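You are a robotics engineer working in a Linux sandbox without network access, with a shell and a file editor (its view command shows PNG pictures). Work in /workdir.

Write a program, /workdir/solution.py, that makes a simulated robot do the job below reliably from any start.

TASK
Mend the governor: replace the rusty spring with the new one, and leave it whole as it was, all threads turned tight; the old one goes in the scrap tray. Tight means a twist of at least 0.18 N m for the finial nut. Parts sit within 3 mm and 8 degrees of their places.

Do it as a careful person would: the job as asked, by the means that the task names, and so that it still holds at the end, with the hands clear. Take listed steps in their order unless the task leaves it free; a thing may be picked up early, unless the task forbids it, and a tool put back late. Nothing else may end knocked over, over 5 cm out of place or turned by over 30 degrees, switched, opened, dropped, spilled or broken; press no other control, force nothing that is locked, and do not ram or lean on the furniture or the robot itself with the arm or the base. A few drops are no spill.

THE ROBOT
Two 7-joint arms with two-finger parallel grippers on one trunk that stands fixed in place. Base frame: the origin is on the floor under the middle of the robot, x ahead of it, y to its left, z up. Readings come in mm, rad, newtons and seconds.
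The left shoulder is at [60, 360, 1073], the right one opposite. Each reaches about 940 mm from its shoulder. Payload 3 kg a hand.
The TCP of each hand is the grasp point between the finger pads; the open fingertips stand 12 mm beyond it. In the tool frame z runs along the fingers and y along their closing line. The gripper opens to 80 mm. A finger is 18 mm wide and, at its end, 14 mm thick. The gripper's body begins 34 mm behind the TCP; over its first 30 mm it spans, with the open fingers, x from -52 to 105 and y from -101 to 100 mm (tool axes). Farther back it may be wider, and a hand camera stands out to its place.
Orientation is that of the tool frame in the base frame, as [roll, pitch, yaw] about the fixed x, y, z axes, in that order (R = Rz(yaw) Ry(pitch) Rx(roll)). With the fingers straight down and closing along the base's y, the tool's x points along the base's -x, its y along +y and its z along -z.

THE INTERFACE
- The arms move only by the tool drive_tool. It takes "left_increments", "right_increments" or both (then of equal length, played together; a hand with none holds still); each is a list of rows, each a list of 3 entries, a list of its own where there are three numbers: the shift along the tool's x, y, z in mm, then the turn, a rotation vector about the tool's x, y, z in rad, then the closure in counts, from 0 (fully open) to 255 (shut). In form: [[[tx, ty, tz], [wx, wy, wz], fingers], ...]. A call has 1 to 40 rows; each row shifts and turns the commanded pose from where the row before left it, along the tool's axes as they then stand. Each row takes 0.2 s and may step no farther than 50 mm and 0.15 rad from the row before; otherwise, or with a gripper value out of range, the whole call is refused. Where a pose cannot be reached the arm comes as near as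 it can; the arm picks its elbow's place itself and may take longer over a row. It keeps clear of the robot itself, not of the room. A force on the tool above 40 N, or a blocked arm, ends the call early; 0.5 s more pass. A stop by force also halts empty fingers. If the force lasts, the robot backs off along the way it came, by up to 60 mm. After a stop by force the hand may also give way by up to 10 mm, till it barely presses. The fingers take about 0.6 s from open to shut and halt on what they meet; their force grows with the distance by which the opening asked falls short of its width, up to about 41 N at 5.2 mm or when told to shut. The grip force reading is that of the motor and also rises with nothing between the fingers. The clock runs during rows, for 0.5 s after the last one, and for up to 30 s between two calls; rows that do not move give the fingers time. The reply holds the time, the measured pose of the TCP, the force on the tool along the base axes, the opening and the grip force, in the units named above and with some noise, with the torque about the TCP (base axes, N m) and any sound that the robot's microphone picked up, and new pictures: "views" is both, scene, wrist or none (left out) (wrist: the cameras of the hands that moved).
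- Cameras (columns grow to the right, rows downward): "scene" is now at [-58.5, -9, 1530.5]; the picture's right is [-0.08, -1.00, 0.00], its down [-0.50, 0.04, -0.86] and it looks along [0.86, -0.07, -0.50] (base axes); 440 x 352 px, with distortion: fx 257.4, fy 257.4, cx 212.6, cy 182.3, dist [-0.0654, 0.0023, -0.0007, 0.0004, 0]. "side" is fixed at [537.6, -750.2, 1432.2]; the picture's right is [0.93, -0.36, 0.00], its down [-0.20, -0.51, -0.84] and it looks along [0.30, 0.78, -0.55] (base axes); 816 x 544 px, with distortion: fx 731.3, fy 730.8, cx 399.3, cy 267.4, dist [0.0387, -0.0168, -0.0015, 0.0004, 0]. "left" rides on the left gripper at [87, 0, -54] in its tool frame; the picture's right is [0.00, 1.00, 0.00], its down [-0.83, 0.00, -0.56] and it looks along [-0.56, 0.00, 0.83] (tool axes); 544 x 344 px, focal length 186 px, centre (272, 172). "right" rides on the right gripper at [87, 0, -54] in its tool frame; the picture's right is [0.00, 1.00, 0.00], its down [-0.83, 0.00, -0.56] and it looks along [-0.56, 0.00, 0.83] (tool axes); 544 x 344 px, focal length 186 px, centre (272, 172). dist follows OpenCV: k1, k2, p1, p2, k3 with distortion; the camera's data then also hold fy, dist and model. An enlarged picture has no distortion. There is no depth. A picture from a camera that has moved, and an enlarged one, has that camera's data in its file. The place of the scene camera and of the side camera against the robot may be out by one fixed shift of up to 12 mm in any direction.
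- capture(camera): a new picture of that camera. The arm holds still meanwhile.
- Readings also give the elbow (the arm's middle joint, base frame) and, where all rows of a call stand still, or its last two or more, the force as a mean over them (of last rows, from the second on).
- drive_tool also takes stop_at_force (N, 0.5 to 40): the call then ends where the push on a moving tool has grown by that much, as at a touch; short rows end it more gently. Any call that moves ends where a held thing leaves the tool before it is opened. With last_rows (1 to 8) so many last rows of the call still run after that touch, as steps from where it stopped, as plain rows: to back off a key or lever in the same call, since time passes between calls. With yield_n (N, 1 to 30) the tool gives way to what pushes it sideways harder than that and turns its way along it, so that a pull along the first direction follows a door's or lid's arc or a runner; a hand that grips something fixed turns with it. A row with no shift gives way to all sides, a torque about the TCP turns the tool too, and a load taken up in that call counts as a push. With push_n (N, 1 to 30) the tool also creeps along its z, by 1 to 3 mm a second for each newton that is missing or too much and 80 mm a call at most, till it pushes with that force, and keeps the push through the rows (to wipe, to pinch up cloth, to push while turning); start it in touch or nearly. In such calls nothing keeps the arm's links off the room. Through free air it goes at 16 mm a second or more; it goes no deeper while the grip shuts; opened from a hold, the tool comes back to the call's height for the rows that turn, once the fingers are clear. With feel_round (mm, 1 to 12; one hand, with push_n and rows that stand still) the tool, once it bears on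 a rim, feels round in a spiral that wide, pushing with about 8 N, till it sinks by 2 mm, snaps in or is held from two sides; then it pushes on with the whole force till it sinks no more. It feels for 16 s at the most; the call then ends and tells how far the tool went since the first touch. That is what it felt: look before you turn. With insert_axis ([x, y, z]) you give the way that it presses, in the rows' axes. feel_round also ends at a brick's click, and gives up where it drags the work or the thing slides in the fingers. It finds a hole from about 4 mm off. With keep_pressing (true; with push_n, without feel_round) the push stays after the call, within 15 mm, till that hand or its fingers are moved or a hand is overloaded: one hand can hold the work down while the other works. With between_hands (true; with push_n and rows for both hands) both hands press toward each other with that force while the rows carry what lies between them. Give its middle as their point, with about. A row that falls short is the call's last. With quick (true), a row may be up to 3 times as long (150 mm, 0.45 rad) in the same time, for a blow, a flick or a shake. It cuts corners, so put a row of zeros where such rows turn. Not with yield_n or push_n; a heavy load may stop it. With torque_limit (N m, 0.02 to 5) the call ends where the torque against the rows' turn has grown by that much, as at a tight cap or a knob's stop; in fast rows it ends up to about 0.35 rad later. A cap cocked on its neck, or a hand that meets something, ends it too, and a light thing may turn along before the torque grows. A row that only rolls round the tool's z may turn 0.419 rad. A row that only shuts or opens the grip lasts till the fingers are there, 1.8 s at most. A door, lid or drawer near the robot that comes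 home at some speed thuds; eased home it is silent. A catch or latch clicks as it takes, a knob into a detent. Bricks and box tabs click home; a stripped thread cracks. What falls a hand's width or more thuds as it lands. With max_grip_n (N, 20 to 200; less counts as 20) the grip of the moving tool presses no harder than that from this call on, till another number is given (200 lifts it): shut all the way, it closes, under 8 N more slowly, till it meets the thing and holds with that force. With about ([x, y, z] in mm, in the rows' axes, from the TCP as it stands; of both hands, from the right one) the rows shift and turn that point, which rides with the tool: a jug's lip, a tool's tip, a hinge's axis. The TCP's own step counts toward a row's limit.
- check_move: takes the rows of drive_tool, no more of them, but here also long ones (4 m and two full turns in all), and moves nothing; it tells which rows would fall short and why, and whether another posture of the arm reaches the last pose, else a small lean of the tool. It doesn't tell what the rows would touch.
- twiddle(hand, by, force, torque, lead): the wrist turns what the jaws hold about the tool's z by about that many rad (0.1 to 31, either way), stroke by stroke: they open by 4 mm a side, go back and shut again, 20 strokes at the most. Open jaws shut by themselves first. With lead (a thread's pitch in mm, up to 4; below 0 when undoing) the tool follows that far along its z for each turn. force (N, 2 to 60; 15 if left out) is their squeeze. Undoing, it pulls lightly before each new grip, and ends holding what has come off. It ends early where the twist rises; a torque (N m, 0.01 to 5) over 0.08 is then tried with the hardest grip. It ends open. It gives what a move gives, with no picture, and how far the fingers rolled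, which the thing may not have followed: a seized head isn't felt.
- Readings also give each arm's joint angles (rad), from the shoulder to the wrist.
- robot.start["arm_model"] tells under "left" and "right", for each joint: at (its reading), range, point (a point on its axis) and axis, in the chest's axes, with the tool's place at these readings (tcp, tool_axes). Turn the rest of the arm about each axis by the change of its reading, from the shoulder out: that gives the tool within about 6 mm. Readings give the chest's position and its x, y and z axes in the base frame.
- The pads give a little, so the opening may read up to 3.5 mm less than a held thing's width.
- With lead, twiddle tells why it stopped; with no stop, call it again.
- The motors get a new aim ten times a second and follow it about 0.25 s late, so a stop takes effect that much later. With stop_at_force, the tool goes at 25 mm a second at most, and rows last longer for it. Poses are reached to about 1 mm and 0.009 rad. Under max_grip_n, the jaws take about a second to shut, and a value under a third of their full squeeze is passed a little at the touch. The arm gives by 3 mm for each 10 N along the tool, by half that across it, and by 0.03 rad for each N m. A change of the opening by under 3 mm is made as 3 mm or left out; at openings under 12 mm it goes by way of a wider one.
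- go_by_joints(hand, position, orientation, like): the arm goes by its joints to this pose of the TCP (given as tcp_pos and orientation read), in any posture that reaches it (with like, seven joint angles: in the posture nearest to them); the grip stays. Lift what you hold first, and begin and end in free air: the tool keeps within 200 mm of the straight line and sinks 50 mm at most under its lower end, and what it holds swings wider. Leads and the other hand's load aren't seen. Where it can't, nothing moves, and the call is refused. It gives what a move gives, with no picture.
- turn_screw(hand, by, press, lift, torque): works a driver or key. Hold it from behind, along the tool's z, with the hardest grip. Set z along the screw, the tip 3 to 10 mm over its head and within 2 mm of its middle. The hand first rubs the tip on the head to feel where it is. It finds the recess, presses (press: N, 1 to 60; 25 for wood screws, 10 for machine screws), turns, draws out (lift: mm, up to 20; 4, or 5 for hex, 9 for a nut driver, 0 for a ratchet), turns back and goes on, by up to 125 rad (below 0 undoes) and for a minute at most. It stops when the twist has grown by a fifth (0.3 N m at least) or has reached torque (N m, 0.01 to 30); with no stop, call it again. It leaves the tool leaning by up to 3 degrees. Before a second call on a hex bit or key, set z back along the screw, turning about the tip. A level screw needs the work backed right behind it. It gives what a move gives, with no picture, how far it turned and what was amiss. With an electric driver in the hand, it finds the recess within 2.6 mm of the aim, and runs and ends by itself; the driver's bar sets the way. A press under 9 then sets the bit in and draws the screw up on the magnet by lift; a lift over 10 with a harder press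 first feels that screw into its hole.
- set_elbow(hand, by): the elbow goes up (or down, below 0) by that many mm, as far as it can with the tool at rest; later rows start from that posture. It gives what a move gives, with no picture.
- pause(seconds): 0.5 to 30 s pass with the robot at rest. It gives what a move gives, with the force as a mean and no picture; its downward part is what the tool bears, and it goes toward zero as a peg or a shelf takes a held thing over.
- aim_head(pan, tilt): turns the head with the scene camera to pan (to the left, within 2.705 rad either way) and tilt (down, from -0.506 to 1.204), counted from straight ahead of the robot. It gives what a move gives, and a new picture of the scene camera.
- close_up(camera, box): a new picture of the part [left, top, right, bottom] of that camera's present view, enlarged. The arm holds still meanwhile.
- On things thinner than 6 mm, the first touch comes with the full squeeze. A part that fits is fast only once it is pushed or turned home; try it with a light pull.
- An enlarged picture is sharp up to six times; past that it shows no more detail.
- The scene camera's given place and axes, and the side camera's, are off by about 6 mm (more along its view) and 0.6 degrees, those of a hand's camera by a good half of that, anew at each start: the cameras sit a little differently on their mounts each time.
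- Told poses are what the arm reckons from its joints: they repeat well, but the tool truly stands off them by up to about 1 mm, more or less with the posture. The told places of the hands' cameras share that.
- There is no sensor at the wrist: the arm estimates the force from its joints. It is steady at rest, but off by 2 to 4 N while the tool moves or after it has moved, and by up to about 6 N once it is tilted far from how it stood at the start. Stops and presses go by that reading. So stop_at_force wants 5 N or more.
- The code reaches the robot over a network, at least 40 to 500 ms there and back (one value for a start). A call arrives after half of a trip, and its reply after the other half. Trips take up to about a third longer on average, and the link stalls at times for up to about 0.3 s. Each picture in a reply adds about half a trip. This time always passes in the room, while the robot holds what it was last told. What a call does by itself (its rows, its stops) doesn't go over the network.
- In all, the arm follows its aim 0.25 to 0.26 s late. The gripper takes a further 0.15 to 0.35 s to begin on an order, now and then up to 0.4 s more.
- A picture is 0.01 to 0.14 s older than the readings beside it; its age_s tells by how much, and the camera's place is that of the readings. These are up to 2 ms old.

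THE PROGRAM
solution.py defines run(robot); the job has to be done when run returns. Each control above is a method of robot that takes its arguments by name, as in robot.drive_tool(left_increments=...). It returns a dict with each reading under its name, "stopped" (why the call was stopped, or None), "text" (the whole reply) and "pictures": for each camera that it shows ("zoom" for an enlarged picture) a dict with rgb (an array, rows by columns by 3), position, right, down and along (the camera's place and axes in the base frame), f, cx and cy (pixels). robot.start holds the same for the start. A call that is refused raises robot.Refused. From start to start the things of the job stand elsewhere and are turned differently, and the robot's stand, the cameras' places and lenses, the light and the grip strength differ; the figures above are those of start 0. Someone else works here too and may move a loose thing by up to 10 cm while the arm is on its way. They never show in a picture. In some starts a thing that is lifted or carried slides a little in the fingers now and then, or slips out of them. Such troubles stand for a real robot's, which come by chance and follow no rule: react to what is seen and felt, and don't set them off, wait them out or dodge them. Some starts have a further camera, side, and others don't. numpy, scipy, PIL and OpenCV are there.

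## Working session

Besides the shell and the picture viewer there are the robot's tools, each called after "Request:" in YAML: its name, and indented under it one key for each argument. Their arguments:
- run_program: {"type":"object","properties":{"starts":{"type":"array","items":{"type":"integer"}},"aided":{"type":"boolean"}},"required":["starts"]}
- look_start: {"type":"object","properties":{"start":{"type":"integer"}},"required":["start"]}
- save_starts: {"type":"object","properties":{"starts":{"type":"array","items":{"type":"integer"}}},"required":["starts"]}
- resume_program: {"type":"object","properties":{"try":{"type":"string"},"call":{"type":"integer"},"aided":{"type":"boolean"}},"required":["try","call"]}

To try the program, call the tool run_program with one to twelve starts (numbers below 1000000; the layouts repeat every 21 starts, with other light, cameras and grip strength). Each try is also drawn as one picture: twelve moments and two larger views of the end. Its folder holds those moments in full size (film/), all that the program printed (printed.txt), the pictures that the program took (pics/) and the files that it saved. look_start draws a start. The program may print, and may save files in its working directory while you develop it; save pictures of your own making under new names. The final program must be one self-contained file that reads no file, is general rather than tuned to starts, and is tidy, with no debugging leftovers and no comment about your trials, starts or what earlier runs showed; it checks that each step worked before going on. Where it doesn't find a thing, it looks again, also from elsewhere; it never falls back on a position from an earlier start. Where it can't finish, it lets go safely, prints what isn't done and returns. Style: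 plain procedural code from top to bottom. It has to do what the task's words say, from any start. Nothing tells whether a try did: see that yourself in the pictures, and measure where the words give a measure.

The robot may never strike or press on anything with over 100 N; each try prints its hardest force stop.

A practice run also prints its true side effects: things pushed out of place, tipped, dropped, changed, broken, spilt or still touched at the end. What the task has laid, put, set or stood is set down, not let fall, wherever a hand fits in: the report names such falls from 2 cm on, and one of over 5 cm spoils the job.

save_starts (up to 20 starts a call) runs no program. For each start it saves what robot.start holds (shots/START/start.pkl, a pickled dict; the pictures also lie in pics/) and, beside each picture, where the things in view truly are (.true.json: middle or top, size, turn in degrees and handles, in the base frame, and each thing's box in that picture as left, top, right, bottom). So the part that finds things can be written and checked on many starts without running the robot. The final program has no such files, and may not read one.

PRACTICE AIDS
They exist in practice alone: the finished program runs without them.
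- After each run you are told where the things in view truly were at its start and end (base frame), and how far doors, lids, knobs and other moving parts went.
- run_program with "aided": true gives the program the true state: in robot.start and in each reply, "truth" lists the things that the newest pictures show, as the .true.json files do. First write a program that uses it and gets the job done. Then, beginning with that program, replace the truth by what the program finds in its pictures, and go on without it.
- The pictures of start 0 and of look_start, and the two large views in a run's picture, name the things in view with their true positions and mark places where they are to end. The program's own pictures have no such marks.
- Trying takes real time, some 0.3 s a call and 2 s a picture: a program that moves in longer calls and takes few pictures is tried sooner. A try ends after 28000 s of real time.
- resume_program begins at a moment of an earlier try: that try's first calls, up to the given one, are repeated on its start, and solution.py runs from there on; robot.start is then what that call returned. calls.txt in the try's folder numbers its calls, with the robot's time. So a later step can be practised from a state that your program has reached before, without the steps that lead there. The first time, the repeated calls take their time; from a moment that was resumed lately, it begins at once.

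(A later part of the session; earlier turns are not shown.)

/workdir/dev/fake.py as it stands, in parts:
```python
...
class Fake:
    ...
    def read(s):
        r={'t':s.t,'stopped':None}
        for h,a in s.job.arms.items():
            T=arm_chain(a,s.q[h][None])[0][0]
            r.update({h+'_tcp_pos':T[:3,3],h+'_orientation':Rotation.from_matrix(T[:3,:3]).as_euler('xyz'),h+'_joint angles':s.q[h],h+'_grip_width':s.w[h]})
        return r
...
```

```bash
cd /workdir; sed -n '/#160 /,/#240 /p' runs/075_start117/log.txt | sed 's/  */ /g; s/moved \[[^]]*\]//; s/q \[[^]]*\]//; s/^ *[0-9.]* #//' | cut -c1-170; ls runs/075_start117/*.jpg | sed -n 20,24p
```

```text
160 = carry None tcp [712. -70. 910.8] tilt 42 head 14  w 40.0 g 0.0 cpu 0.2
160 find new spring
180 fit20 new spring found 0.88 mid [679.2 -83.9 750.8] tilt 90.0  | err [ 0.2 2.1 -0.2] true tilt 90 yaw -83.0
180 fit21 new spring found 0.86 mid [679.4 -83.9 750.5] tilt 90.0  | err [ 0.4 2.1 -0.5] true tilt 90 yaw -83.0
180 fit22 new spring found 0.85 mid [679.4 -83.9 750.5] tilt 87.4  | err [ 0.4 2.1 -0.5] true tilt 90 yaw -83.0
180 pick new spring
186 fit23 new spring found 1.00 mid [679.5 -84.2 750.5] tilt 90.0  | err [ 0.5 1.8 -0.5] true tilt 90 yaw -83.0
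189 = pick held None tcp [664.9 -85.9 801.2] tilt 10 head -174  w 37.0 g 0.0 cpu 0.4
189 find new spring
210 fit24 new spring found 0.98 mid [679.6 -83.9 750.7] tilt 90.0  | err [ 0.6 2.1 -0.3] true tilt 90 yaw -83.0
210 fit25 new spring found 0.98 mid [679.6 -83.9 750.5] tilt 90.0  | err [ 0.6 2.1 -0.5] true tilt 90 yaw -83.0
210 fit26 new spring found 0.99 mid [679.6 -83.9 750.7] tilt 89.9  | err [ 0.6 2.1 -0.3] true tilt 90 yaw -83.0
210 pick new spring
215 fit27 new spring found 0.99 mid [679.8 -84.1 750.5] tilt 90.0  | err [ 0.8 1.9 -0.5] true tilt 90 yaw -83.0
217 > drive_tool {'stop_at_force': 8} tcp [672.1 -85.7 762.6] w 37.0 F [ 0.8 -1.8 1.3] | stopped in row 8 (left hand): touch; the commanded pose now lies on the row's lin
218 = pick held None tcp [655.3 -87.1 803.7] tilt 20 head -173  w 37.0 g 0.1 cpu 0.4
218 find new spring
239 fit28 new spring found 0.99 mid [679.5 -83.9 750.7] tilt 90.0  | err [ 0.5 2.1 -0.3] true tilt 90 yaw -83.0
239 fit29 new spring found 0.99 mid [679.5 -83.9 750.5] tilt 90.0  | err [ 0.5 2.1 -0.5] true tilt 90 yaw -83.0
239 fit30 new spring found 1.00 mid [679.5 -83.9 750.7] tilt 89.7  | err [ 0.5 2.1 -0.3] true tilt 90 yaw -83.0
239 pick new spring
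245 fit31 new spring found 0.73 mid [679.4 -84.4 750.5] tilt 90.0  | err [ 0.4 1.6 -0.5] true tilt 90 yaw -83.0
249 = pick held new spring tcp [679.2 -81. 787.4] tilt 14 head 89  w 28.1 g 40.4 cpu 23.2
249 set_down
249 carry
254 = carry goal [650.3 -24.9 750.5] tcp [663. -30.6 787.2] tilt 14 head 43  w 28.1 g 40.2 cpu 1.9
254 lower
255 > drive_tool {'stop_at_force': 6} tcp [663.1 -31. 757.5] w 28.1 F [-0.9 -2. 1.3] | stopped in row 12 (left hand): touch; the commanded pose now lies on the row's line
255 = lower -0.1 cpu 0.0
257 find new spring
278 fit32 new spring found 0.72 mid [661. -32.7 751.3] tilt 90.0  | err [1. 1.3 0.3] true tilt 90 yaw -138.0
278 fit33 new spring found 0.71 mid [661.1 -32.7 750.5] tilt 90.0  | err [ 1.1 1.3 -0.5] true tilt 90 yaw -138.0
278 fit34 new spring found 0.72 mid [661. -32.7 751.3] tilt 89.4  | err [1. 1.3 0.3] true tilt 90 yaw -138.0
278 pick new spring
284 fit35 new spring found 0.97 mid [660.8 -32.6 750.5] tilt 90.0  | err [ 0.8 1.4 -0.5] true tilt 90 yaw -138.0
288 = pick held new spring tcp [656.8 -28.4 787. ] tilt 10 head -48  w 21.1 g 39.9 cpu 0.6
288 set_down
288 carry
293 fit36 new spring found 0.64 mid [816.5 122.5 780.5] tilt 90.8  | err [ 0.5 0.5 -0.5] true tilt 91 yaw -109.0
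294 = carry goal [829.4 117.8 750.5] tcp [810.3 125.1 787. ] tilt 10 head -20  w 21.1 g 40.0 cpu 2.4
294 lower
295 = lower -0.4 cpu 0.0
297 find new spring
316 fit37 new spring found 0.92 mid [817.1 123.2 750.5] tilt 90.0  | err [ 0.1 2.2 -0.5] true tilt 90 yaw -110.0
316 fit38 new spring found 0.91 mid [817.2 123.2 750.5] tilt 90.0  | err [ 0.2 2.2 -0.5] true tilt 90 yaw -110.0
316 fit39 new spring found 0.93 mid [817.2 123.2 750.6] tilt 88.3  | err [ 0.2 2.2 -0.4] true tilt 90 yaw -110.0
316 pick new spring
321 fit40 new spring found 0.99 mid [817.5 123.2 750.5] tilt 90.0  | err [ 0.5 2.2 -0.5] true tilt 90 yaw -110.0
325 = pick held new spring tcp [813.3 124.9 787.1] tilt 0 head 160  w 21.1 g 39.9 cpu 0.5
325 put_on_spindle new spring
325 carry
329 fit41 new spring found 0.94 mid [750.8 -2.8 948.2] tilt 0.9  | err [-0.2 1.2 -0.8] true tilt 0 yaw -46.0
330 = carry goal [750.7 -3.6 811.7] tcp [749.6 1.9 955.6] tilt 89 head -80  w 21.1 g 40.1 cpu 0.2
330 lower
331 > drive_tool {'stop_at_force': 6} tcp [749.2 2.9 837.6] w 21.1 F [ 5.4 -4.8 -0.7] | stopped in row 40 (left hand): touch; the commanded pose now lies on the row's lin
332 > drive_tool {'stop_at_force': 6} tcp [749.2 2.6 831.2] w 21.1 F [ 3.8 -5. -1. ] | stopped in row 4 (left hand): touch; the commanded pose now lies on the row's line,
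332 = lower -0.4 cpu 0.0
335 fit42 new spring found 0.90 mid [750.2 -3.6 824.5] tilt 0.0  | err [ 0.2 1.4 -1.5] true tilt 0 yaw -46.0
335 bring sleeve spindle
335 pick sleeve
337 > set_elbow {'hand': 'left', 'by': 22.12340787600715} tcp [741.2 48.3 831.3] w 40.0 F [ 3.2 -1.8 -1.1] | [ 372.7 334.1 1161.9]
342 fit43 sleeve found 1.00 mid [577.6 50.2 749.8] tilt 0.3  | err [ 0.6 2.2 -0.2] true tilt 0 yaw -80.0
346 = pick held sleeve tcp [577.9 50.2 789.1] tilt 48 head -90  w 25.2 g 40.5 cpu 0.6
346 put_on_spindle sleeve
346 carry
350 fit44 sleeve found 1.00 mid [750.1 -4. 946.3] tilt 1.0  | err [ 0.1 2. -0.7] true tilt 1 yaw -90.0
351 = carry goal [750.7 -3.6 839.7] tcp [751. -3.1 955. ] tilt 49 head -100  w 25.2 g 40.7 cpu 0.3
351 lower
352 > drive_tool {'stop_at_force': 6} tcp [751.2 -3. 928.6] w 25.2 F [ 2.1 -2.8 0.3] | stopped in row 11 (left hand): touch; the commanded pose now lies on the row's line
353 = lower -0.7 cpu 0.0
356 fit45 sleeve found 0.82 mid [751.3 -3.1 850.1] tilt 0.0  | err [1.3 1.9 0.1] true tilt 0 yaw -90.0
356 bring head spindle
356 pick head
362 fit46 head found 0.95 mid [564.4 -44.5 767. ] tilt 0.2  | err [-4.6 2.5 1. ] true tilt 0 yaw -103.0
366 = pick held head tcp [563.5 -43.3 823.1] tilt 0 head 167  w 23.7 g 39.5 cpu 0.4
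366 put_on_spindle head
366 carry
370 fit47 head found 0.94 mid [750.7 -5.2 960.9] tilt 0.1  | err [-5.3 0.8 0.9] true tilt 1 yaw -90.0
371 = carry goal [750.7 -3.6 859.7] tcp [750.9 -3.2 988.5] tilt 0 head 180  w 23.7 g 40.0 cpu 0.3
371 lower
372 > drive_tool {'stop_at_force': 6} tcp [750.1 -3.9 918.2] w 23.7 F [ 1.6 -3. 0.8] | stopped in row 25 (left hand): touch; the commanded pose now lies on the row's line
373 > drive_tool {'stop_at_force': 6} tcp [750. -3.8 913.6] w 23.7 F [ 0.1 -3.7 2.3] | stopped in row 4 (left hand): touch; the commanded pose now lies on the row's line,
373 = lower 1.0 cpu 0.0
376 fit48 head found 0.94 mid [750.7 -3.4 886.4] tilt 0.0  | err [-4.3 1.6 0.4] true tilt 0 yaw -90.0
376 bring nut spindle
376 pick nut
381 fit49 nut found 1.00 mid [661.2 39.1 752.7] tilt 0.0  | err [ 1.2 1.1 -0.3] true tilt 0 yaw 106.0
385 = pick held nut tcp [662.5 39. 783.8] tilt 0 head -180  w 25.9 g 39.7 cpu 0.8
385 put_on_spindle nut
385 carry
389 fit50 nut found 0.73 mid [750. -4.2 949.6] tilt 0.2  | err [ 1. 0.8 -0.4] true tilt 0 yaw 126.0
390 = carry goal [750.7 -3.6 911.7] tcp [751.6 -2.6 950.1] tilt 0 head -160  w 25.9 g 40.0 cpu 0.2
390 lower
391 > drive_tool {'stop_at_force': 6} tcp [751.7 -3.7 934.2] w 25.9 F [-0.2 -5.1 0.3] | stopped in row 7 (left hand): touch; the commanded pose now lies on the row's line
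391 = lower 0.2 cpu 0.0
391 tighten
393 > twiddle {'hand': 'left', 'by': 12.5, 'lead': 1.25, 'force': 22, 'torque': 0.2} tcp [750.2 -4.9 931.2] w 41.1 F [-0.4 -1.7 1.9] | fingers rolled: 12.497 strokes: 6 
395 > twiddle {'hand': 'left', 'by': 12.5, 'lead': 1.25, 'force': 22, 'torque': 0.2} tcp [750.4 -4.7 928.3] w 41.1 F [-0.1 -1.9 0.5] | fingers rolled: 12.497 strokes: 6 
397 > twiddle {'hand': 'left', 'by': 12.5, 'lead': 1.25, 'force': 22, 'torque': 0.2} tcp [750.2 -4. 925.3] w 41.1 F [-0.5 -2. 2.5] | fingers rolled: 9.861 strokes: 6 stop
400 > twiddle {'hand': 'left', 'by': 0.6, 'lead': 1.25, 'force': 60, 'torque': 0.27999999999999997} tcp [750.9 -3.2 925.7] w 40.7 F [-0.6 -3.2 1.4] | fingers rolled: 0.40
403 > twiddle {'hand': 'left', 'by': 0.3, 'lead': 1.25, 'force': 60, 'torque': 0.2} tcp [750.3 -3.5 925. ] w 41.1 F [-0.9 -0.6 1.5] | fingers rolled: 0.017 strokes: 2 sto
405 = tighten True cpu 0.2
408 fit51 nut found 0.91 mid [750.6 -4. 924.3] tilt 0.0  | err [ 0.6 1. -0.7] true tilt 0 yaw 136.0
414 fit52 tray found 0.94 mid [685.8 147. 751.2] tilt 0.0  | err [ 0.8 2. -0.8] true tilt 0 yaw -90.0
414 find rusty spring
432 fit53 rusty spring found 1.00 mid [684.2 138.5 758.4] tilt 0.0  | err [0.2 1.5 0.4] true tilt 0 yaw 83.0
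432 fit54 rusty spring found 0.45 mid [684.3 138.4 753.2] tilt 0.0  | err [ 0.3 1.4 -4.8] true tilt 0 yaw 83.0
432 fit55 rusty spring found 1.00 mid [684.2 138.5 758.3] tilt 1.2  | err [0.2 1.5 0.3] true tilt 0 yaw 83.0
432 bring rusty spring tray
runs/075_start117/fit20.jpg
runs/075_start117/fit21.jpg
runs/075_start117/fit22.jpg
runs/075_start117/fit23.jpg
runs/075_start117/fit24.jpg
```

```bash
cd /workdir && cp -r dev/src dev/src_v9 && cat dev/mk.sh && dev/mk.sh final && wc -l solution.py && awk 'length>120' solution.py | head && python -m pyflakes solution.py; python -c "import ast;ast.parse(open('solution.py').read())"; grep -n "open(\|truth\|log\|debug\|import" solution.py
```

```text
#!/bin/bash
cd /workdir
if [ "$1" = final ]; then cat dev/src/*.py > solution.py; else cat dev/src/*.py dev/dbg.py "$@" > solution.py; fi
python -m py_compile solution.py && (python -m pyflakes solution.py 2>/dev/null || true)
1637 solution.py
6:from contextlib import suppress
7:from functools import cache
8:from itertools import chain, islice, product
9:from types import SimpleNamespace
11:import cv2
12:import numpy as np
13:from scipy import ndimage
14:from scipy.spatial import cKDTree
15:from scipy.spatial.transform import Rotation
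python3.13: No module named pyflakes
```

```bash
cd /workdir && sed -n 1,520p solution.py
```

```text
"""Mends the governor: the rusty spring comes out, the new one goes in, the nut is turned tight.

Lengths are in mm, forces in N. A pose is a 4x4 matrix in the base frame. A part's own frame
has its origin in the middle of its foot and z along its bore.
"""
from contextlib import suppress
from functools import cache
from itertools import chain, islice, product
from types import SimpleNamespace

import cv2
import numpy as np
from scipy import ndimage
from scipy.spatial import cKDTree
from scipy.spatial.transform import Rotation

UP = np.array([0.0, 0.0, 1.0])

# The things of the job. seat: the height of the foot over the bench when assembled; radius: where
# the fingers take it; period: the turn after which it looks the same; rests: the tilts at which it
# can lie; lean: the tilt from which it still drops back on its foot; grips: the hand's tilt against
# the bore, the height taken, and how far the hand stays back.
SPRING = dict(seat=72, length=27, radius=10.8, period=0, rests=(0, 90), lean=14,
              grips=[(50, 25, 0), (57, 25, 0), (80, 18, 7), (70, 19, 7), (90, 18, 7), (60, 19, 7), (50, 19, 7),
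                     (0, 25, 0), (12, 25, 0), (22, 25, 0), (35, 25, 0)])
THINGS = {
    "rusty spring": SimpleNamespace(colour="copper", **SPRING),
    "new spring": SimpleNamespace(colour="blue", **SPRING),
    "sleeve": SimpleNamespace(colour="copper", seat=100, length=20, radius=12.8, period=0, rests=(0, 90), lean=30,
                              grips=[(48, 20, 0), (80, 11, 5), (65, 12, 5), (48, 13, 6), (90, 10, 5), (0, 18, 0),
                                     (25, 18, 0)]),
    "head": SimpleNamespace(colour="brass", seat=120, length=52, radius=12.0, period=120, rests=(0, 60, 111), lean=14,
                            grips=[(0, 53, 0), (25, 51, 0), (50, 49, 2), (70, 48, 5), (80, 47, 5), (90, 47, 5)]),
    "nut": SimpleNamespace(colour="brass", seat=172, length=26, radius=13.5, period=0, rests=(0, 90, 132), lean=44,
                           grips=[(0, 14, 0), (20, 12, 3), (42, 8, 7), (65, 6, 5), (80, 6, 5), (90, 6, 5),
                                  (110, 6, 5), (132, 6, 5)]),
    "tray": SimpleNamespace(colour="red", length=23, radius=65.0, period=180, rests=(0,)),
}
SPINDLE_TIP = 182       # over the bench
PITCH, THREAD = 1.25, 7   # of the nut's thread, and how far the nut goes down it
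TWIST = 0.2             # N m that the nut has to stand
HOVER = 45              # the hand stands back by this much for its last look at a part
WIDE = 44               # the opening for a rough pinch
SURE = 0.6              # so much of a model's outline has to be seen for the thing to count as found
HUES = {"brass": (30, 52), "copper": (12, 31), "warm": (14, 52), "red": (-14, 12), "blue": (200, 232)}


# ---------------------------------------------------------------- geometry

def pose_at(place=(0, 0, 0), turn=(0, 0, 0)):
    pose = np.eye(4)
    pose[:3, :3] = Rotation.from_rotvec(turn).as_matrix()
    pose[:3, 3] = place
    return pose


def carried(pose, points):
    """The points of a thing that stands at this pose."""
    return points @ pose[:3, :3].T + pose[:3, 3]


def shifted(pose, shift):
    moved = pose.copy()
    moved[:3, 3] += shift
    return moved


def hand_pose(place, heading, tilt):
    """The tool with its camera toward the heading and its fingers leaning that way (degrees)."""
    turned = pose_at(place, UP * np.radians(heading))
    return turned @ pose_at(turn=(0, -np.radians(tilt), 0)) @ pose_at(turn=(np.pi, 0, 0))


def leaning(axis):
    """The shortest turn that takes the vertical to this axis."""
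    normal = np.cross(UP, axis)
    return normal / (np.linalg.norm(normal) + 1e-12) * np.arctan2(np.linalg.norm(normal), axis[2])


def tilt_of(pose):
    return np.degrees(np.arccos(np.clip(pose[2, 2], -1, 1)))


def bearing(vectors):
    return np.arctan2(vectors[..., 1], vectors[..., 0])


def wrapped(angle, period=2 * np.pi):
    return (angle + period / 2) % period - period / 2


def ring(radius, height, count=24):
    angles = np.arange(count) * 2 * np.pi / count
    return np.column_stack([radius * np.cos(angles), radius * np.sin(angles), np.full(count, height)])


def lattice(*axes):
    return np.stack(np.meshgrid(*axes, indexing="ij"), axis=-1).astype(float)


# ---------------------------------------------------------------- the arm, and what it could hit

# The hand without its fingers, as boxes in the tool frame: lowest corner, highest corner.
HAND_BOXES = np.array([
    [[-21, -102, -45], [21, 102, -35]],
    [[-24, -102, -65], [24, 102, -45]],
    [[-28, -102, -90], [28, 102, -65]],
    [[-32, -102, -120], [32, 102, -90]],
    [[-52, -18, -84], [0, 18, -48]],
    [[29, -8, -100], [58, 8, -78]],
    [[58, -8, -90], [83, 8, -70]],
    [[77, -13, -72], [90, 13, -59]],
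    [[85, -13, -85], [101, 13, -53]],
    [[98, -13, -77], [111, 13, -64]],
], float)
CORNERS = np.array(list(product((0, 1), repeat=3)))


def finger_boxes(opening):
    half = opening / 2
    boxes = np.array([[[-9, half, -8], [9, half + 14, 12]], [[-11, half, -34], [11, half + 24, -8]]])
    return np.concatenate([boxes, np.sort(boxes * [1, -1, 1], axis=1)])


def box_corners(boxes):
    return boxes[:, CORNERS, [0, 1, 2]]


def arm_model(start, hand):
    """The joints' axes and the tool at the start readings, in the base frame."""
    model = start["arm_model"][hand]
    chest = pose_at(start["chest position"])
    chest[:3, :3] = np.transpose(start["chest axes"])
    tool = pose_at(model["tcp"])
    tool[:3, :3] = np.transpose(model["tool_axes"])
    axes = np.array(model["axis"]) @ chest[:3, :3].T
    return SimpleNamespace(at=np.array(model["at"]), limits=np.array(model["range"]), tool=chest @ tool, closure=0,
                           points=carried(chest, np.array(model["point"])),
                           axes=axes / np.linalg.norm(axes, axis=1, keepdims=True))


def arm_chain(arm, joints):
    """Tool poses, joint places and joint axes for rows of joint angles."""
    moved = np.tile(np.eye(4), (len(joints), 1, 1))
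    points, axes = [], []
    for point, axis, angle in zip(arm.points, arm.axes, (joints - arm.at).T):
        points.append(moved[:, :3, :3] @ point + moved[:, :3, 3])
        axes.append(moved[:, :3, :3] @ axis)
        step = np.tile(np.eye(4), (len(joints), 1, 1))
        step[:, :3, :3] = Rotation.from_rotvec(np.outer(angle, axis)).as_matrix()
        step[:, :3, 3] = point - step[:, :3, :3] @ point
        moved = moved @ step
    return moved @ arm.tool, np.stack(points, 1), np.stack(axes, 1)


def postures(arm, poses, joints, rounds=30, easing=0.7):
    """Joint angles for tool poses, found from the given ones, and how much room they leave (rad)."""
    middle, half = arm.limits.mean(1), np.ptp(arm.limits, axis=1) / 2
    for turn in range(rounds):
        tools, points, axes = arm_chain(arm, joints)
        twist = Rotation.from_matrix(poses[:, :3, :3] @ tools[:, :3, :3].transpose(0, 2, 1)).as_rotvec()
        error = np.hstack([(poses[:, :3, 3] - tools[:, :3, 3]) / 300, twist])
        rates = np.dstack([np.cross(axes, tools[:, None, :3, 3] - points) / 300, axes])
        inverse = rates @ np.linalg.inv(rates.transpose(0, 2, 1) @ rates + 1e-3 * np.eye(6))
        ease = -0.3 * ((joints - middle) / half) ** 9 - 0.1 * joints * [0, 0, 1, 0, 0, 0, 0]
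        ease *= turn < easing * rounds
        step = ease + np.einsum("nij,nj->ni", inverse, error - np.einsum("nij,ni->nj", rates, ease))
        step *= np.minimum(1, 0.4 / (np.abs(step).max(1, keepdims=True) + 1e-9))
        joints = np.clip(joints + step, *arm.limits.T)
    room = (half - np.abs(joints - middle)) - [0, 0, 0, 0.45, 0, 0, 0]
    return joints, np.where(np.linalg.norm(error, axis=1) < 0.005, room.min(1), -1.0)


def natural_postures(arm, poses):
    """The same with the elbow up: the start posture, swung toward each pose and rolled to it."""
    swing = bearing(poses[:, :3, 3] - arm.points[0]) - bearing(arm.tool[:3, 3] - arm.points[0])
    roll = np.array([spin_of(pose) for pose in poses]) - spin_of(arm.tool) - swing
    joints = np.tile(arm.at, (len(poses), 1))
    joints[:, 0] += swing * np.sign(arm.axes[0, 2])
    middle = arm.limits[6].mean()
    joints[:, 6] = middle + wrapped(joints[:, 6] + roll * np.sign(arm.axes[6, 2]) - middle)
    return postures(arm, poses, joints)


def spin_of(pose):
    """The heading that the tool's x would have with the fingers brought straight down."""
    x_axis = Rotation.from_rotvec(-leaning(-pose[:3, 2])).apply(pose[:3, 0])
    return bearing(x_axis)


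def seen_from(pose, balls):
    """The balls, which are rows of x, y, z and radius, in the frame of this pose."""
    return np.column_stack([carried(np.linalg.inv(pose), balls[:, :3]), balls[:, 3]])


def box_gap(boxes, balls):
    outside = np.maximum(boxes[:, None, 0] - balls[:, :3], balls[:, :3] - boxes[:, None, 1])
    return (np.linalg.norm(np.maximum(outside, 0), axis=2) - balls[:, 3]).min(initial=99.0)


def rod_gap(start, end, radius, balls):
    along = np.clip((balls[:, :3] - start) @ (end - start) / ((end - start) @ (end - start)), 0, 1)
    distance = np.linalg.norm(balls[:, :3] - start - np.outer(along, end - start), axis=1)
    return (distance - balls[:, 3]).min(initial=199.0) - radius


def clearances(job, pose, joints, opening, solids):
    """How far fingers, hand and forearm stay beyond their safety margins; below 0 is too near."""
    def near(balls):
        local = seen_from(pose, balls)
        return local[(np.abs(local[:, :3] - [30, 0, -55]) - local[:, 3:] < [115, 135, 100]).all(1)]

    def over_bench(boxes):
        return carried(pose, box_corners(boxes))[..., 2].min() - job.bench

    fingers, things = finger_boxes(opening), near(solids)
    _, (points,), (axes,) = arm_chain(job.arm, joints[None])
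    wrist, flange = points[5], carried(pose, np.array([[0, 0, -130.0], [0, 0, -240.0]]))
    rods = [(flange[0], flange[1], 47), (points[6], wrist, 50), (wrist, points[3], 62),
            (wrist - 80 * axes[5], wrist + 80 * axes[5], 50)]
    return np.array([box_gap(fingers, things) - 1.5, 10 * (over_bench(fingers) - 1),
                     box_gap(HAND_BOXES, things) - 3, box_gap(HAND_BOXES, near(job.clutter)) - 3,
                     over_bench(HAND_BOXES) - 6, min(rod_gap(*rod, solids) for rod in rods) - 3,
                     min(min(rod[0][2], rod[1][2]) - rod[2] for rod in rods) - job.bench - 20])


# ---------------------------------------------------------------- the things on the bench

BALL_CENTRES = ring(28.0, 20.0, 3) * [-1, 1, 1]      # of the head, whose x axis points between two balls
BALL_RADIUS = 9.1
PULLEY_HEIGHT = 53
BOLTS = lattice([-39, 39], [-29, 29], [11]).reshape(-1, 3)
TRAY = np.array([50.5, 65.2, 23.0])                  # half width, half length, height


def drum(radius, bottom, top):
    return np.vstack([ring(radius, bottom, 48), ring(radius, top, 48)])


def globe(centre, radius):
    return centre + np.vstack([ring(radius * np.cos(a), radius * np.sin(a)) for a in np.linspace(-1.45, 1.45, 13)])


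def shape_of(name):
    """The convex pieces that have the thing's colour, and its other pieces."""
    if name == "tray":
        corners = lattice([-1, 1], [-1, 1], [0]).reshape(-1, 1, 3)
        rims = [corners * (TRAY - 9) + ring(radius, height) for radius, height in ((8, 0), (9, TRAY[2]))]
        return [np.reshape(rims, (-1, 3))], []
    if name == "head":
        hubs = [drum(13, 0, 6), drum(7, 6, 40), drum(12, 40, 52)]
        return [globe(centre, BALL_RADIUS) for centre in BALL_CENTRES], hubs
    if name == "nut":
        return [drum(13.3, 0, 12), np.vstack([ring(3, 16), ring(5.1, 20), ring(0.8, 26)])], [drum(8, 12, 14)]
    return [drum(THINGS[name].radius, 0, THINGS[name].length)], []


def middle_of(name, pose):
    return carried(pose, UP * THINGS[name].length / 2)


def lowest_of(name, pose):
    return carried(pose, np.vstack(sum(shape_of(name), [])))[:, 2].min()


def resting(name, spot, heading, tilt, roll=0):
    """The pose of a thing that rests on the spot, rolled about its bore and tilted toward the heading (degrees)."""
    pose = pose_at(turn=Rotation.from_euler("ZYZ", [heading, tilt, roll], degrees=True).as_rotvec())
    return shifted(pose, spot - [*middle_of(name, pose)[:2], lowest_of(name, pose)])


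def seat_of(job, name):
    """The part's pose in the whole governor."""
    return job.stand @ pose_at(UP * THINGS[name].seat, UP * np.radians(30))


def height_over_seat(job, name, pose):
    return pose[2, 3] - job.bench - THINGS[name].seat


def alike(name, pose):
    """The poses in which the part would take up the same room, its bore pointing the same way."""
    return [pose @ pose_at(turn=UP * np.radians(angle)) for angle in range(0, 360, THINGS[name].period or 10)]


def on_spindle(job, pose):
    return np.linalg.norm((pose - job.stand)[:2, 3]) < 8 and pose[2, 3] > job.bench + 60


def balls_at(points, radius):
    points = np.reshape(points, (-1, 3))
    return np.column_stack([points, np.full(len(points), radius)])


def solid_of(name, pose):
    if name == "tray":
        grid = lattice(np.linspace(-1, 1, 15), np.linspace(-1, 1, 19), [1]) * (TRAY - [3, 3, 1])
        return balls_at(carried(pose, np.vstack([*grid[[0, -1], :, 0], *grid[:, [0, -1], 0]])), 3.0)
    part = THINGS[name]
    heights = np.arange(4, 14 if name == "nut" else part.length, 6.0)
    rim = np.vstack([ring(part.radius - 4, height, 8) for height in heights])
    balls = [balls_at(carried(pose, rim), 4.0), balls_at(carried(pose, UP * (part.length - 5)), 5.0)]
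    if name == "head":
        balls.append(balls_at(carried(pose, BALL_CENTRES), BALL_RADIUS))
    return np.vstack(balls)


def stand_solid(stand):
    """Base plate, bolts, pedestal, gear, pulley and spindle; the stand's x points at the pulley."""
    pulley = np.vstack([ring(13, reach, 10)[:, [2, 0, 1]] + PULLEY_HEIGHT * UP for reach in (48, 55)])
    pedestal = np.vstack([ring(*level, 14) for level in ((17, 9), (14, 26), (13, 36), (13, 46), (12, 67))])
    shapes = [(lattice(np.linspace(-44, 44, 15), np.linspace(-34, 34, 12), [4]), 4), (pedestal, 5),
              (BOLTS - 2 * UP, 6), (lattice([20, 32], [0], [40, 53]), 10), (pulley, 6),
              (lattice([0], [0], np.arange(72, SPINDLE_TIP - 3, 3)), 4)]
    return np.vstack([balls_at(carried(stand, points), radius) for points, radius in shapes])


def solids(job, *without):
    """All that is known to stand on the bench, and the other arm's column, as rows of x, y, z and radius."""
    loose = [solid_of(name, pose) for name, pose in job.places.items() if name not in without]
    column = job.arm.points[0] * [1, -1, 1] - np.outer(np.arange(0, 301, 60), UP)
    return np.vstack([job.tall, stand_solid(job.stand), balls_at(column, 115), *loose])


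def known_pieces(job):
    """Convex pieces that cover the governor's column and the parts whose places are known."""
    pieces = [carried(job.stand, drum(19, 8, 72)), carried(job.stand, drum(4, 72, SPINDLE_TIP))]
    for name, pose in job.places.items():
        pieces += [carried(pose, piece) for piece in sum(shape_of(name), []) if name != "tray"]
    return pieces


def gap_between(balls, others):
    return (np.linalg.norm(balls[:, None, :3] - others[:, :3], axis=2) - balls[:, 3:] - others[:, 3]).min(initial=99.0)


# ---------------------------------------------------------------- pictures

def colour_cast(rgb):
    """Bench, floor and walls are grey, so the commonest colour is the camera's own cast."""
    colours = rgb.reshape(-1, 3) + 1.0
    return np.median(colours / colours.mean(1, keepdims=True), axis=0)


def view_of(picture, cast=None, mount=np.eye(4)):
    """A picture with its camera's pose, which mount corrects, and its colours made neutral."""
    pose = pose_at(picture["position"])
    axes = np.column_stack([picture["right"], picture["down"], picture["along"]])
    pose[:3, :3] = Rotation.from_matrix(axes).as_matrix()
    cast = colour_cast(picture["rgb"]) if cast is None else cast
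    rgb = cv2.GaussianBlur((picture["rgb"] / cast / 255).astype(np.float32), (0, 0), 0.6)
    return SimpleNamespace(told=pose, pose=pose @ mount, rgb=rgb, cast=cast, covers=[], f=picture["f"],
                           centre=np.array([picture["cx"], picture["cy"]]), dist=picture.get("dist", (0, 0)))


def pixels(view, points):
    local = (points - view.pose[:3, 3]) @ view.pose[:3, :3]
    flat = local[..., :2] / np.maximum(local[..., 2:], 1.0)
    square = np.minimum((flat ** 2).sum(-1, keepdims=True), 2.0)
    return flat * (1 + view.dist[0] * square + view.dist[1] * square ** 2) * view.f + view.centre


def sampled(image, places, outside=0.0):
    flat = places.reshape(-1, 2)
    values = ndimage.map_coordinates(image, [flat[:, 1], flat[:, 0]], order=1, cval=outside)
    return values.reshape(places.shape[:-1])


def tint(view, colour):
    """How much each pixel is of this colour, from 0 to 1."""
    hsv = cv2.cvtColor(view.rgb + 0.02, cv2.COLOR_RGB2HSV)
    low, high = HUES[colour]
    off = np.abs(wrapped(hsv[..., 0] - (low + high) / 2, 360)) - (high - low) / 2
    return np.clip(1 - off / 6, 0, 1) * np.clip((hsv[..., 1] - 0.15) / 0.35, 0, 1)


def spot_governor(views):
    """The foot of the likeliest brass and copper column on a dark pedestal, and how likely it is."""
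    step = 7
    grid = lattice(np.arange(250, 1000, step), np.arange(-550, 550, step), np.arange(650, 1060, step))
    feet = grid[:, :, :-30]

    def layer(volume, bottom, top):
        slices = [volume[:, :, k:k + feet.shape[2]] for k in range(bottom // step, top // step + 1)]
        return np.maximum(np.mean(slices, axis=0), 0)

    def blurred(image, sigma):
        return cv2.GaussianBlur(image, (0, 0), sigma)

    total = 0
    for view in views:
        warm, grey, places = tint(view, "warm"), view.rgb.mean(2) + 0.01, pixels(view, grid)
        column = sampled(blurred(warm, 1) - blurred(warm, 10), places)
        dark = sampled(np.clip(1 - blurred(grey, 1) / blurred(grey, 15), -0.3, 0.5) * (1 - warm), places)
        score = np.cbrt(layer(dark, 0, 42) * layer(column, 70, 119) * layer(column, 175, 189))
        total = total + ndimage.uniform_filter(ndimage.maximum_filter(score, 3), 3)
    return feet[np.unravel_index(total.argmax(), total.shape)], total.max()


# ---------------------------------------------------------------- laying models over pictures

def sight(view, colour, pieces, covers):
    """A model to be found in a view: its convex pieces of this colour, and those that may hide them."""
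    layers = np.dstack([tint(view, colour), view.rgb]).astype(np.float32)
    return SimpleNamespace(view=view, layers=layers, pieces=pieces, covers=covers)


def outline(seen, pose):
    """Points of the model that lie on its free outline in the picture, and the outward normals there."""
    shapes = [carried(pose, piece) for piece in seen.pieces + seen.covers] + seen.view.covers
    hulls = []
    for shape in shapes:
        flat = pixels(seen.view, shape)
        order = cv2.convexHull(flat.astype(np.float32), returnPoints=False).ravel()
        sides = flat[np.roll(order, -1)] - flat[order]
        lengths = np.linalg.norm(sides, axis=1) + 1e-9
        hulls.append((order, flat[order], sides[:, ::-1] * [1, -1] / lengths[:, None], lengths))
    points, normals = [], []
    for piece, (order, _, outward, lengths) in zip(seen.pieces, hulls):
        run = np.concatenate([[0], np.cumsum(lengths)])
        stops = np.linspace(0, run[-1], int(np.clip(run[-1] / 3, 24, 120)), endpoint=False)
        along = np.column_stack([np.interp(stops, run, column) for column in piece[np.append(order, order[0])].T])
        places = pixels(seen.view, carried(pose, along))
        free = ((places > 3) & (places < np.array(seen.layers.shape[1::-1]) - 4)).all(1)
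        for other, corners, sides, _ in hulls:
            if other is not order:
                free &= (places @ sides.T - (corners * sides).sum(1)).max(1) > 1.5
        points.append(along[free])
        normals.append(outward[np.searchsorted(run, stops, "right") - 1][free])
    return np.vstack(points), np.vstack(normals)


def edges(seen, places, normals, reach):
    """For each place the offset of the best edge along its normal (pixels), and how clear that edge is."""
    step = max(0.6, reach / 12)
    count = int(reach / step) + 4
    offsets = np.arange(-count, count + 1) * step
    lines = (places[:, None] + offsets[:, None] * normals[:, None]).astype(np.float32)
    profiles = cv2.remap(seen.layers, lines[..., 0], lines[..., 1], cv2.INTER_LINEAR, borderMode=cv2.BORDER_REPLICATE)
    drop = ndimage.correlate1d(profiles, [0.2, 0.4, 0.4, 0, -0.4, -0.4, -0.2], axis=1)[:, 3:-3]
    contrast = np.linalg.norm(drop[..., 1:], axis=2) / (profiles[:, 3:-3, 1:].mean(2).mean(1, keepdims=True) + 0.2)
    strength = np.maximum(drop[..., 0] + 0.5 * np.tanh(contrast), 0)
    best = (strength * np.exp(-0.4 * (offsets[3:-3] / reach) ** 2))[:, 1:-1].argmax(1) + 1
    before, peak, after = (strength[np.arange(len(best)), best + k] for k in (-1, 0, 1))
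    fraction = np.clip(0.5 * (after - before) / np.maximum(2 * peak - before - after, 1e-6), -1, 1)
    return offsets[3:-3][best] + fraction * step, peak


def fit(sights, place, spread, reaches):
    """The state for which the outlines lie on edges, sought within each reach (mm) in turn.

    place(state, view) gives the model's pose. The state begins as zeros, and spread says how far
    each entry may be expected to move. Returns it with the share of the outlines that was found.
    """
    free = np.diag(spread)[np.flatnonzero(spread)]
    units, found = np.zeros(len(free)), 0.0
    for reach in reaches:
        errors, rates, weights, slack = [], [], [], []
        for seen in sights:
            view, state = seen.view, units @ free
            pose = place(state, view)
            points, normals = outline(seen, pose)
            if len(points) < 5:
                continue
            places = pixels(view, carried(pose, points))
            scale = view.f / max((carried(pose, points.mean(0)) - view.pose[:3, 3]) @ view.pose[:3, 2], 20)
            offsets, strength = edges(seen, places, normals, max(reach * scale, 2.0))
            nudged = [pixels(view, carried(place(state + nudge, view), points)) for nudge in free / 100]
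            rates.append(((np.array(nudged) - places) * normals).sum(2).T * 100 / scale)
            errors.append(offsets / scale)
            weights.append(np.clip(strength / 0.5, 0, 1) ** 2)
            slack.append(np.full(len(points), 0.3 + 0.5 / scale))
        if not errors:
            return units @ free, 0.0
        errors, rates, weights, slack = (np.concatenate(rows) for rows in (errors, rates, weights, slack))
        step = np.zeros(len(units))
        for width in (1.0, 0.5, 0.25, 0.15):
            trust = weights / (1 + ((errors - rates @ step) / np.maximum(width * reach, slack / 2)) ** 2) ** 2
            trust = trust / (4 * slack) ** 2
            step = np.linalg.solve(rates.T * trust @ rates + np.eye(len(units)), rates.T * trust @ errors - units)
        units += step
        found = np.mean((np.abs(errors - rates @ step) < slack + 0.4) * weights)
    return units @ free, found


def best_pose(name, views, guesses, spread, axes=np.eye(3)):
    """The thing's pose near one of the guesses that suits the views best, and how well it does.

    spread is that of its shifts along the axes and of its turns about them.
    """
    sights = [sight(view, THINGS[name].colour, *shape_of(name)) for view in views]

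    def refined(guess, reaches):
        def place(state, view=None):
            pivot = pose_at(middle_of(name, guess))
            return pivot @ pose_at(axes @ state[:3], axes @ state[3:]) @ shifted(guess, -pivot[:3, 3])

        state, found = fit(sights, place, spread, reaches)
        return place(state), found

    size = 2 if name == "tray" else 1
    rough = sorted((refined(guess, (8 * size, 5 * size, 3 * size)) for guess in guesses), key=lambda trial: -trial[1])
    return max((refined(pose, (3, 2, 1.5, 1)) for pose, _ in rough[:3]), key=lambda trial: trial[1])


def slid_onto_brass(views, heads):
    """These poses of the head, each slid over the bench to where its balls meet the most brass; the best first."""
    shifts = lattice(np.arange(-12, 13), np.arange(-12, 13), [0]).reshape(-1, 1, 3) * 3.5
    images = [cv2.GaussianBlur(tint(view, "brass"), (0, 0), 12) for view in views]

    def brass(pose):
        return np.prod([sampled(image, pixels(view, carried(pose, BALL_CENTRES) + shifts)) + 0.05
                        for view, image in zip(views, images)], axis=(0, 2))

    scores = np.array([brass(pose) for pose in heads])
    return [shifted(heads[i], shifts[scores[i].argmax(), 0]) for i in np.argsort(-scores.max(1))]


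def right_way_up(views, head):
    """The head's balls look the same when it is turned over; its hubs tell which way round it lies."""
```

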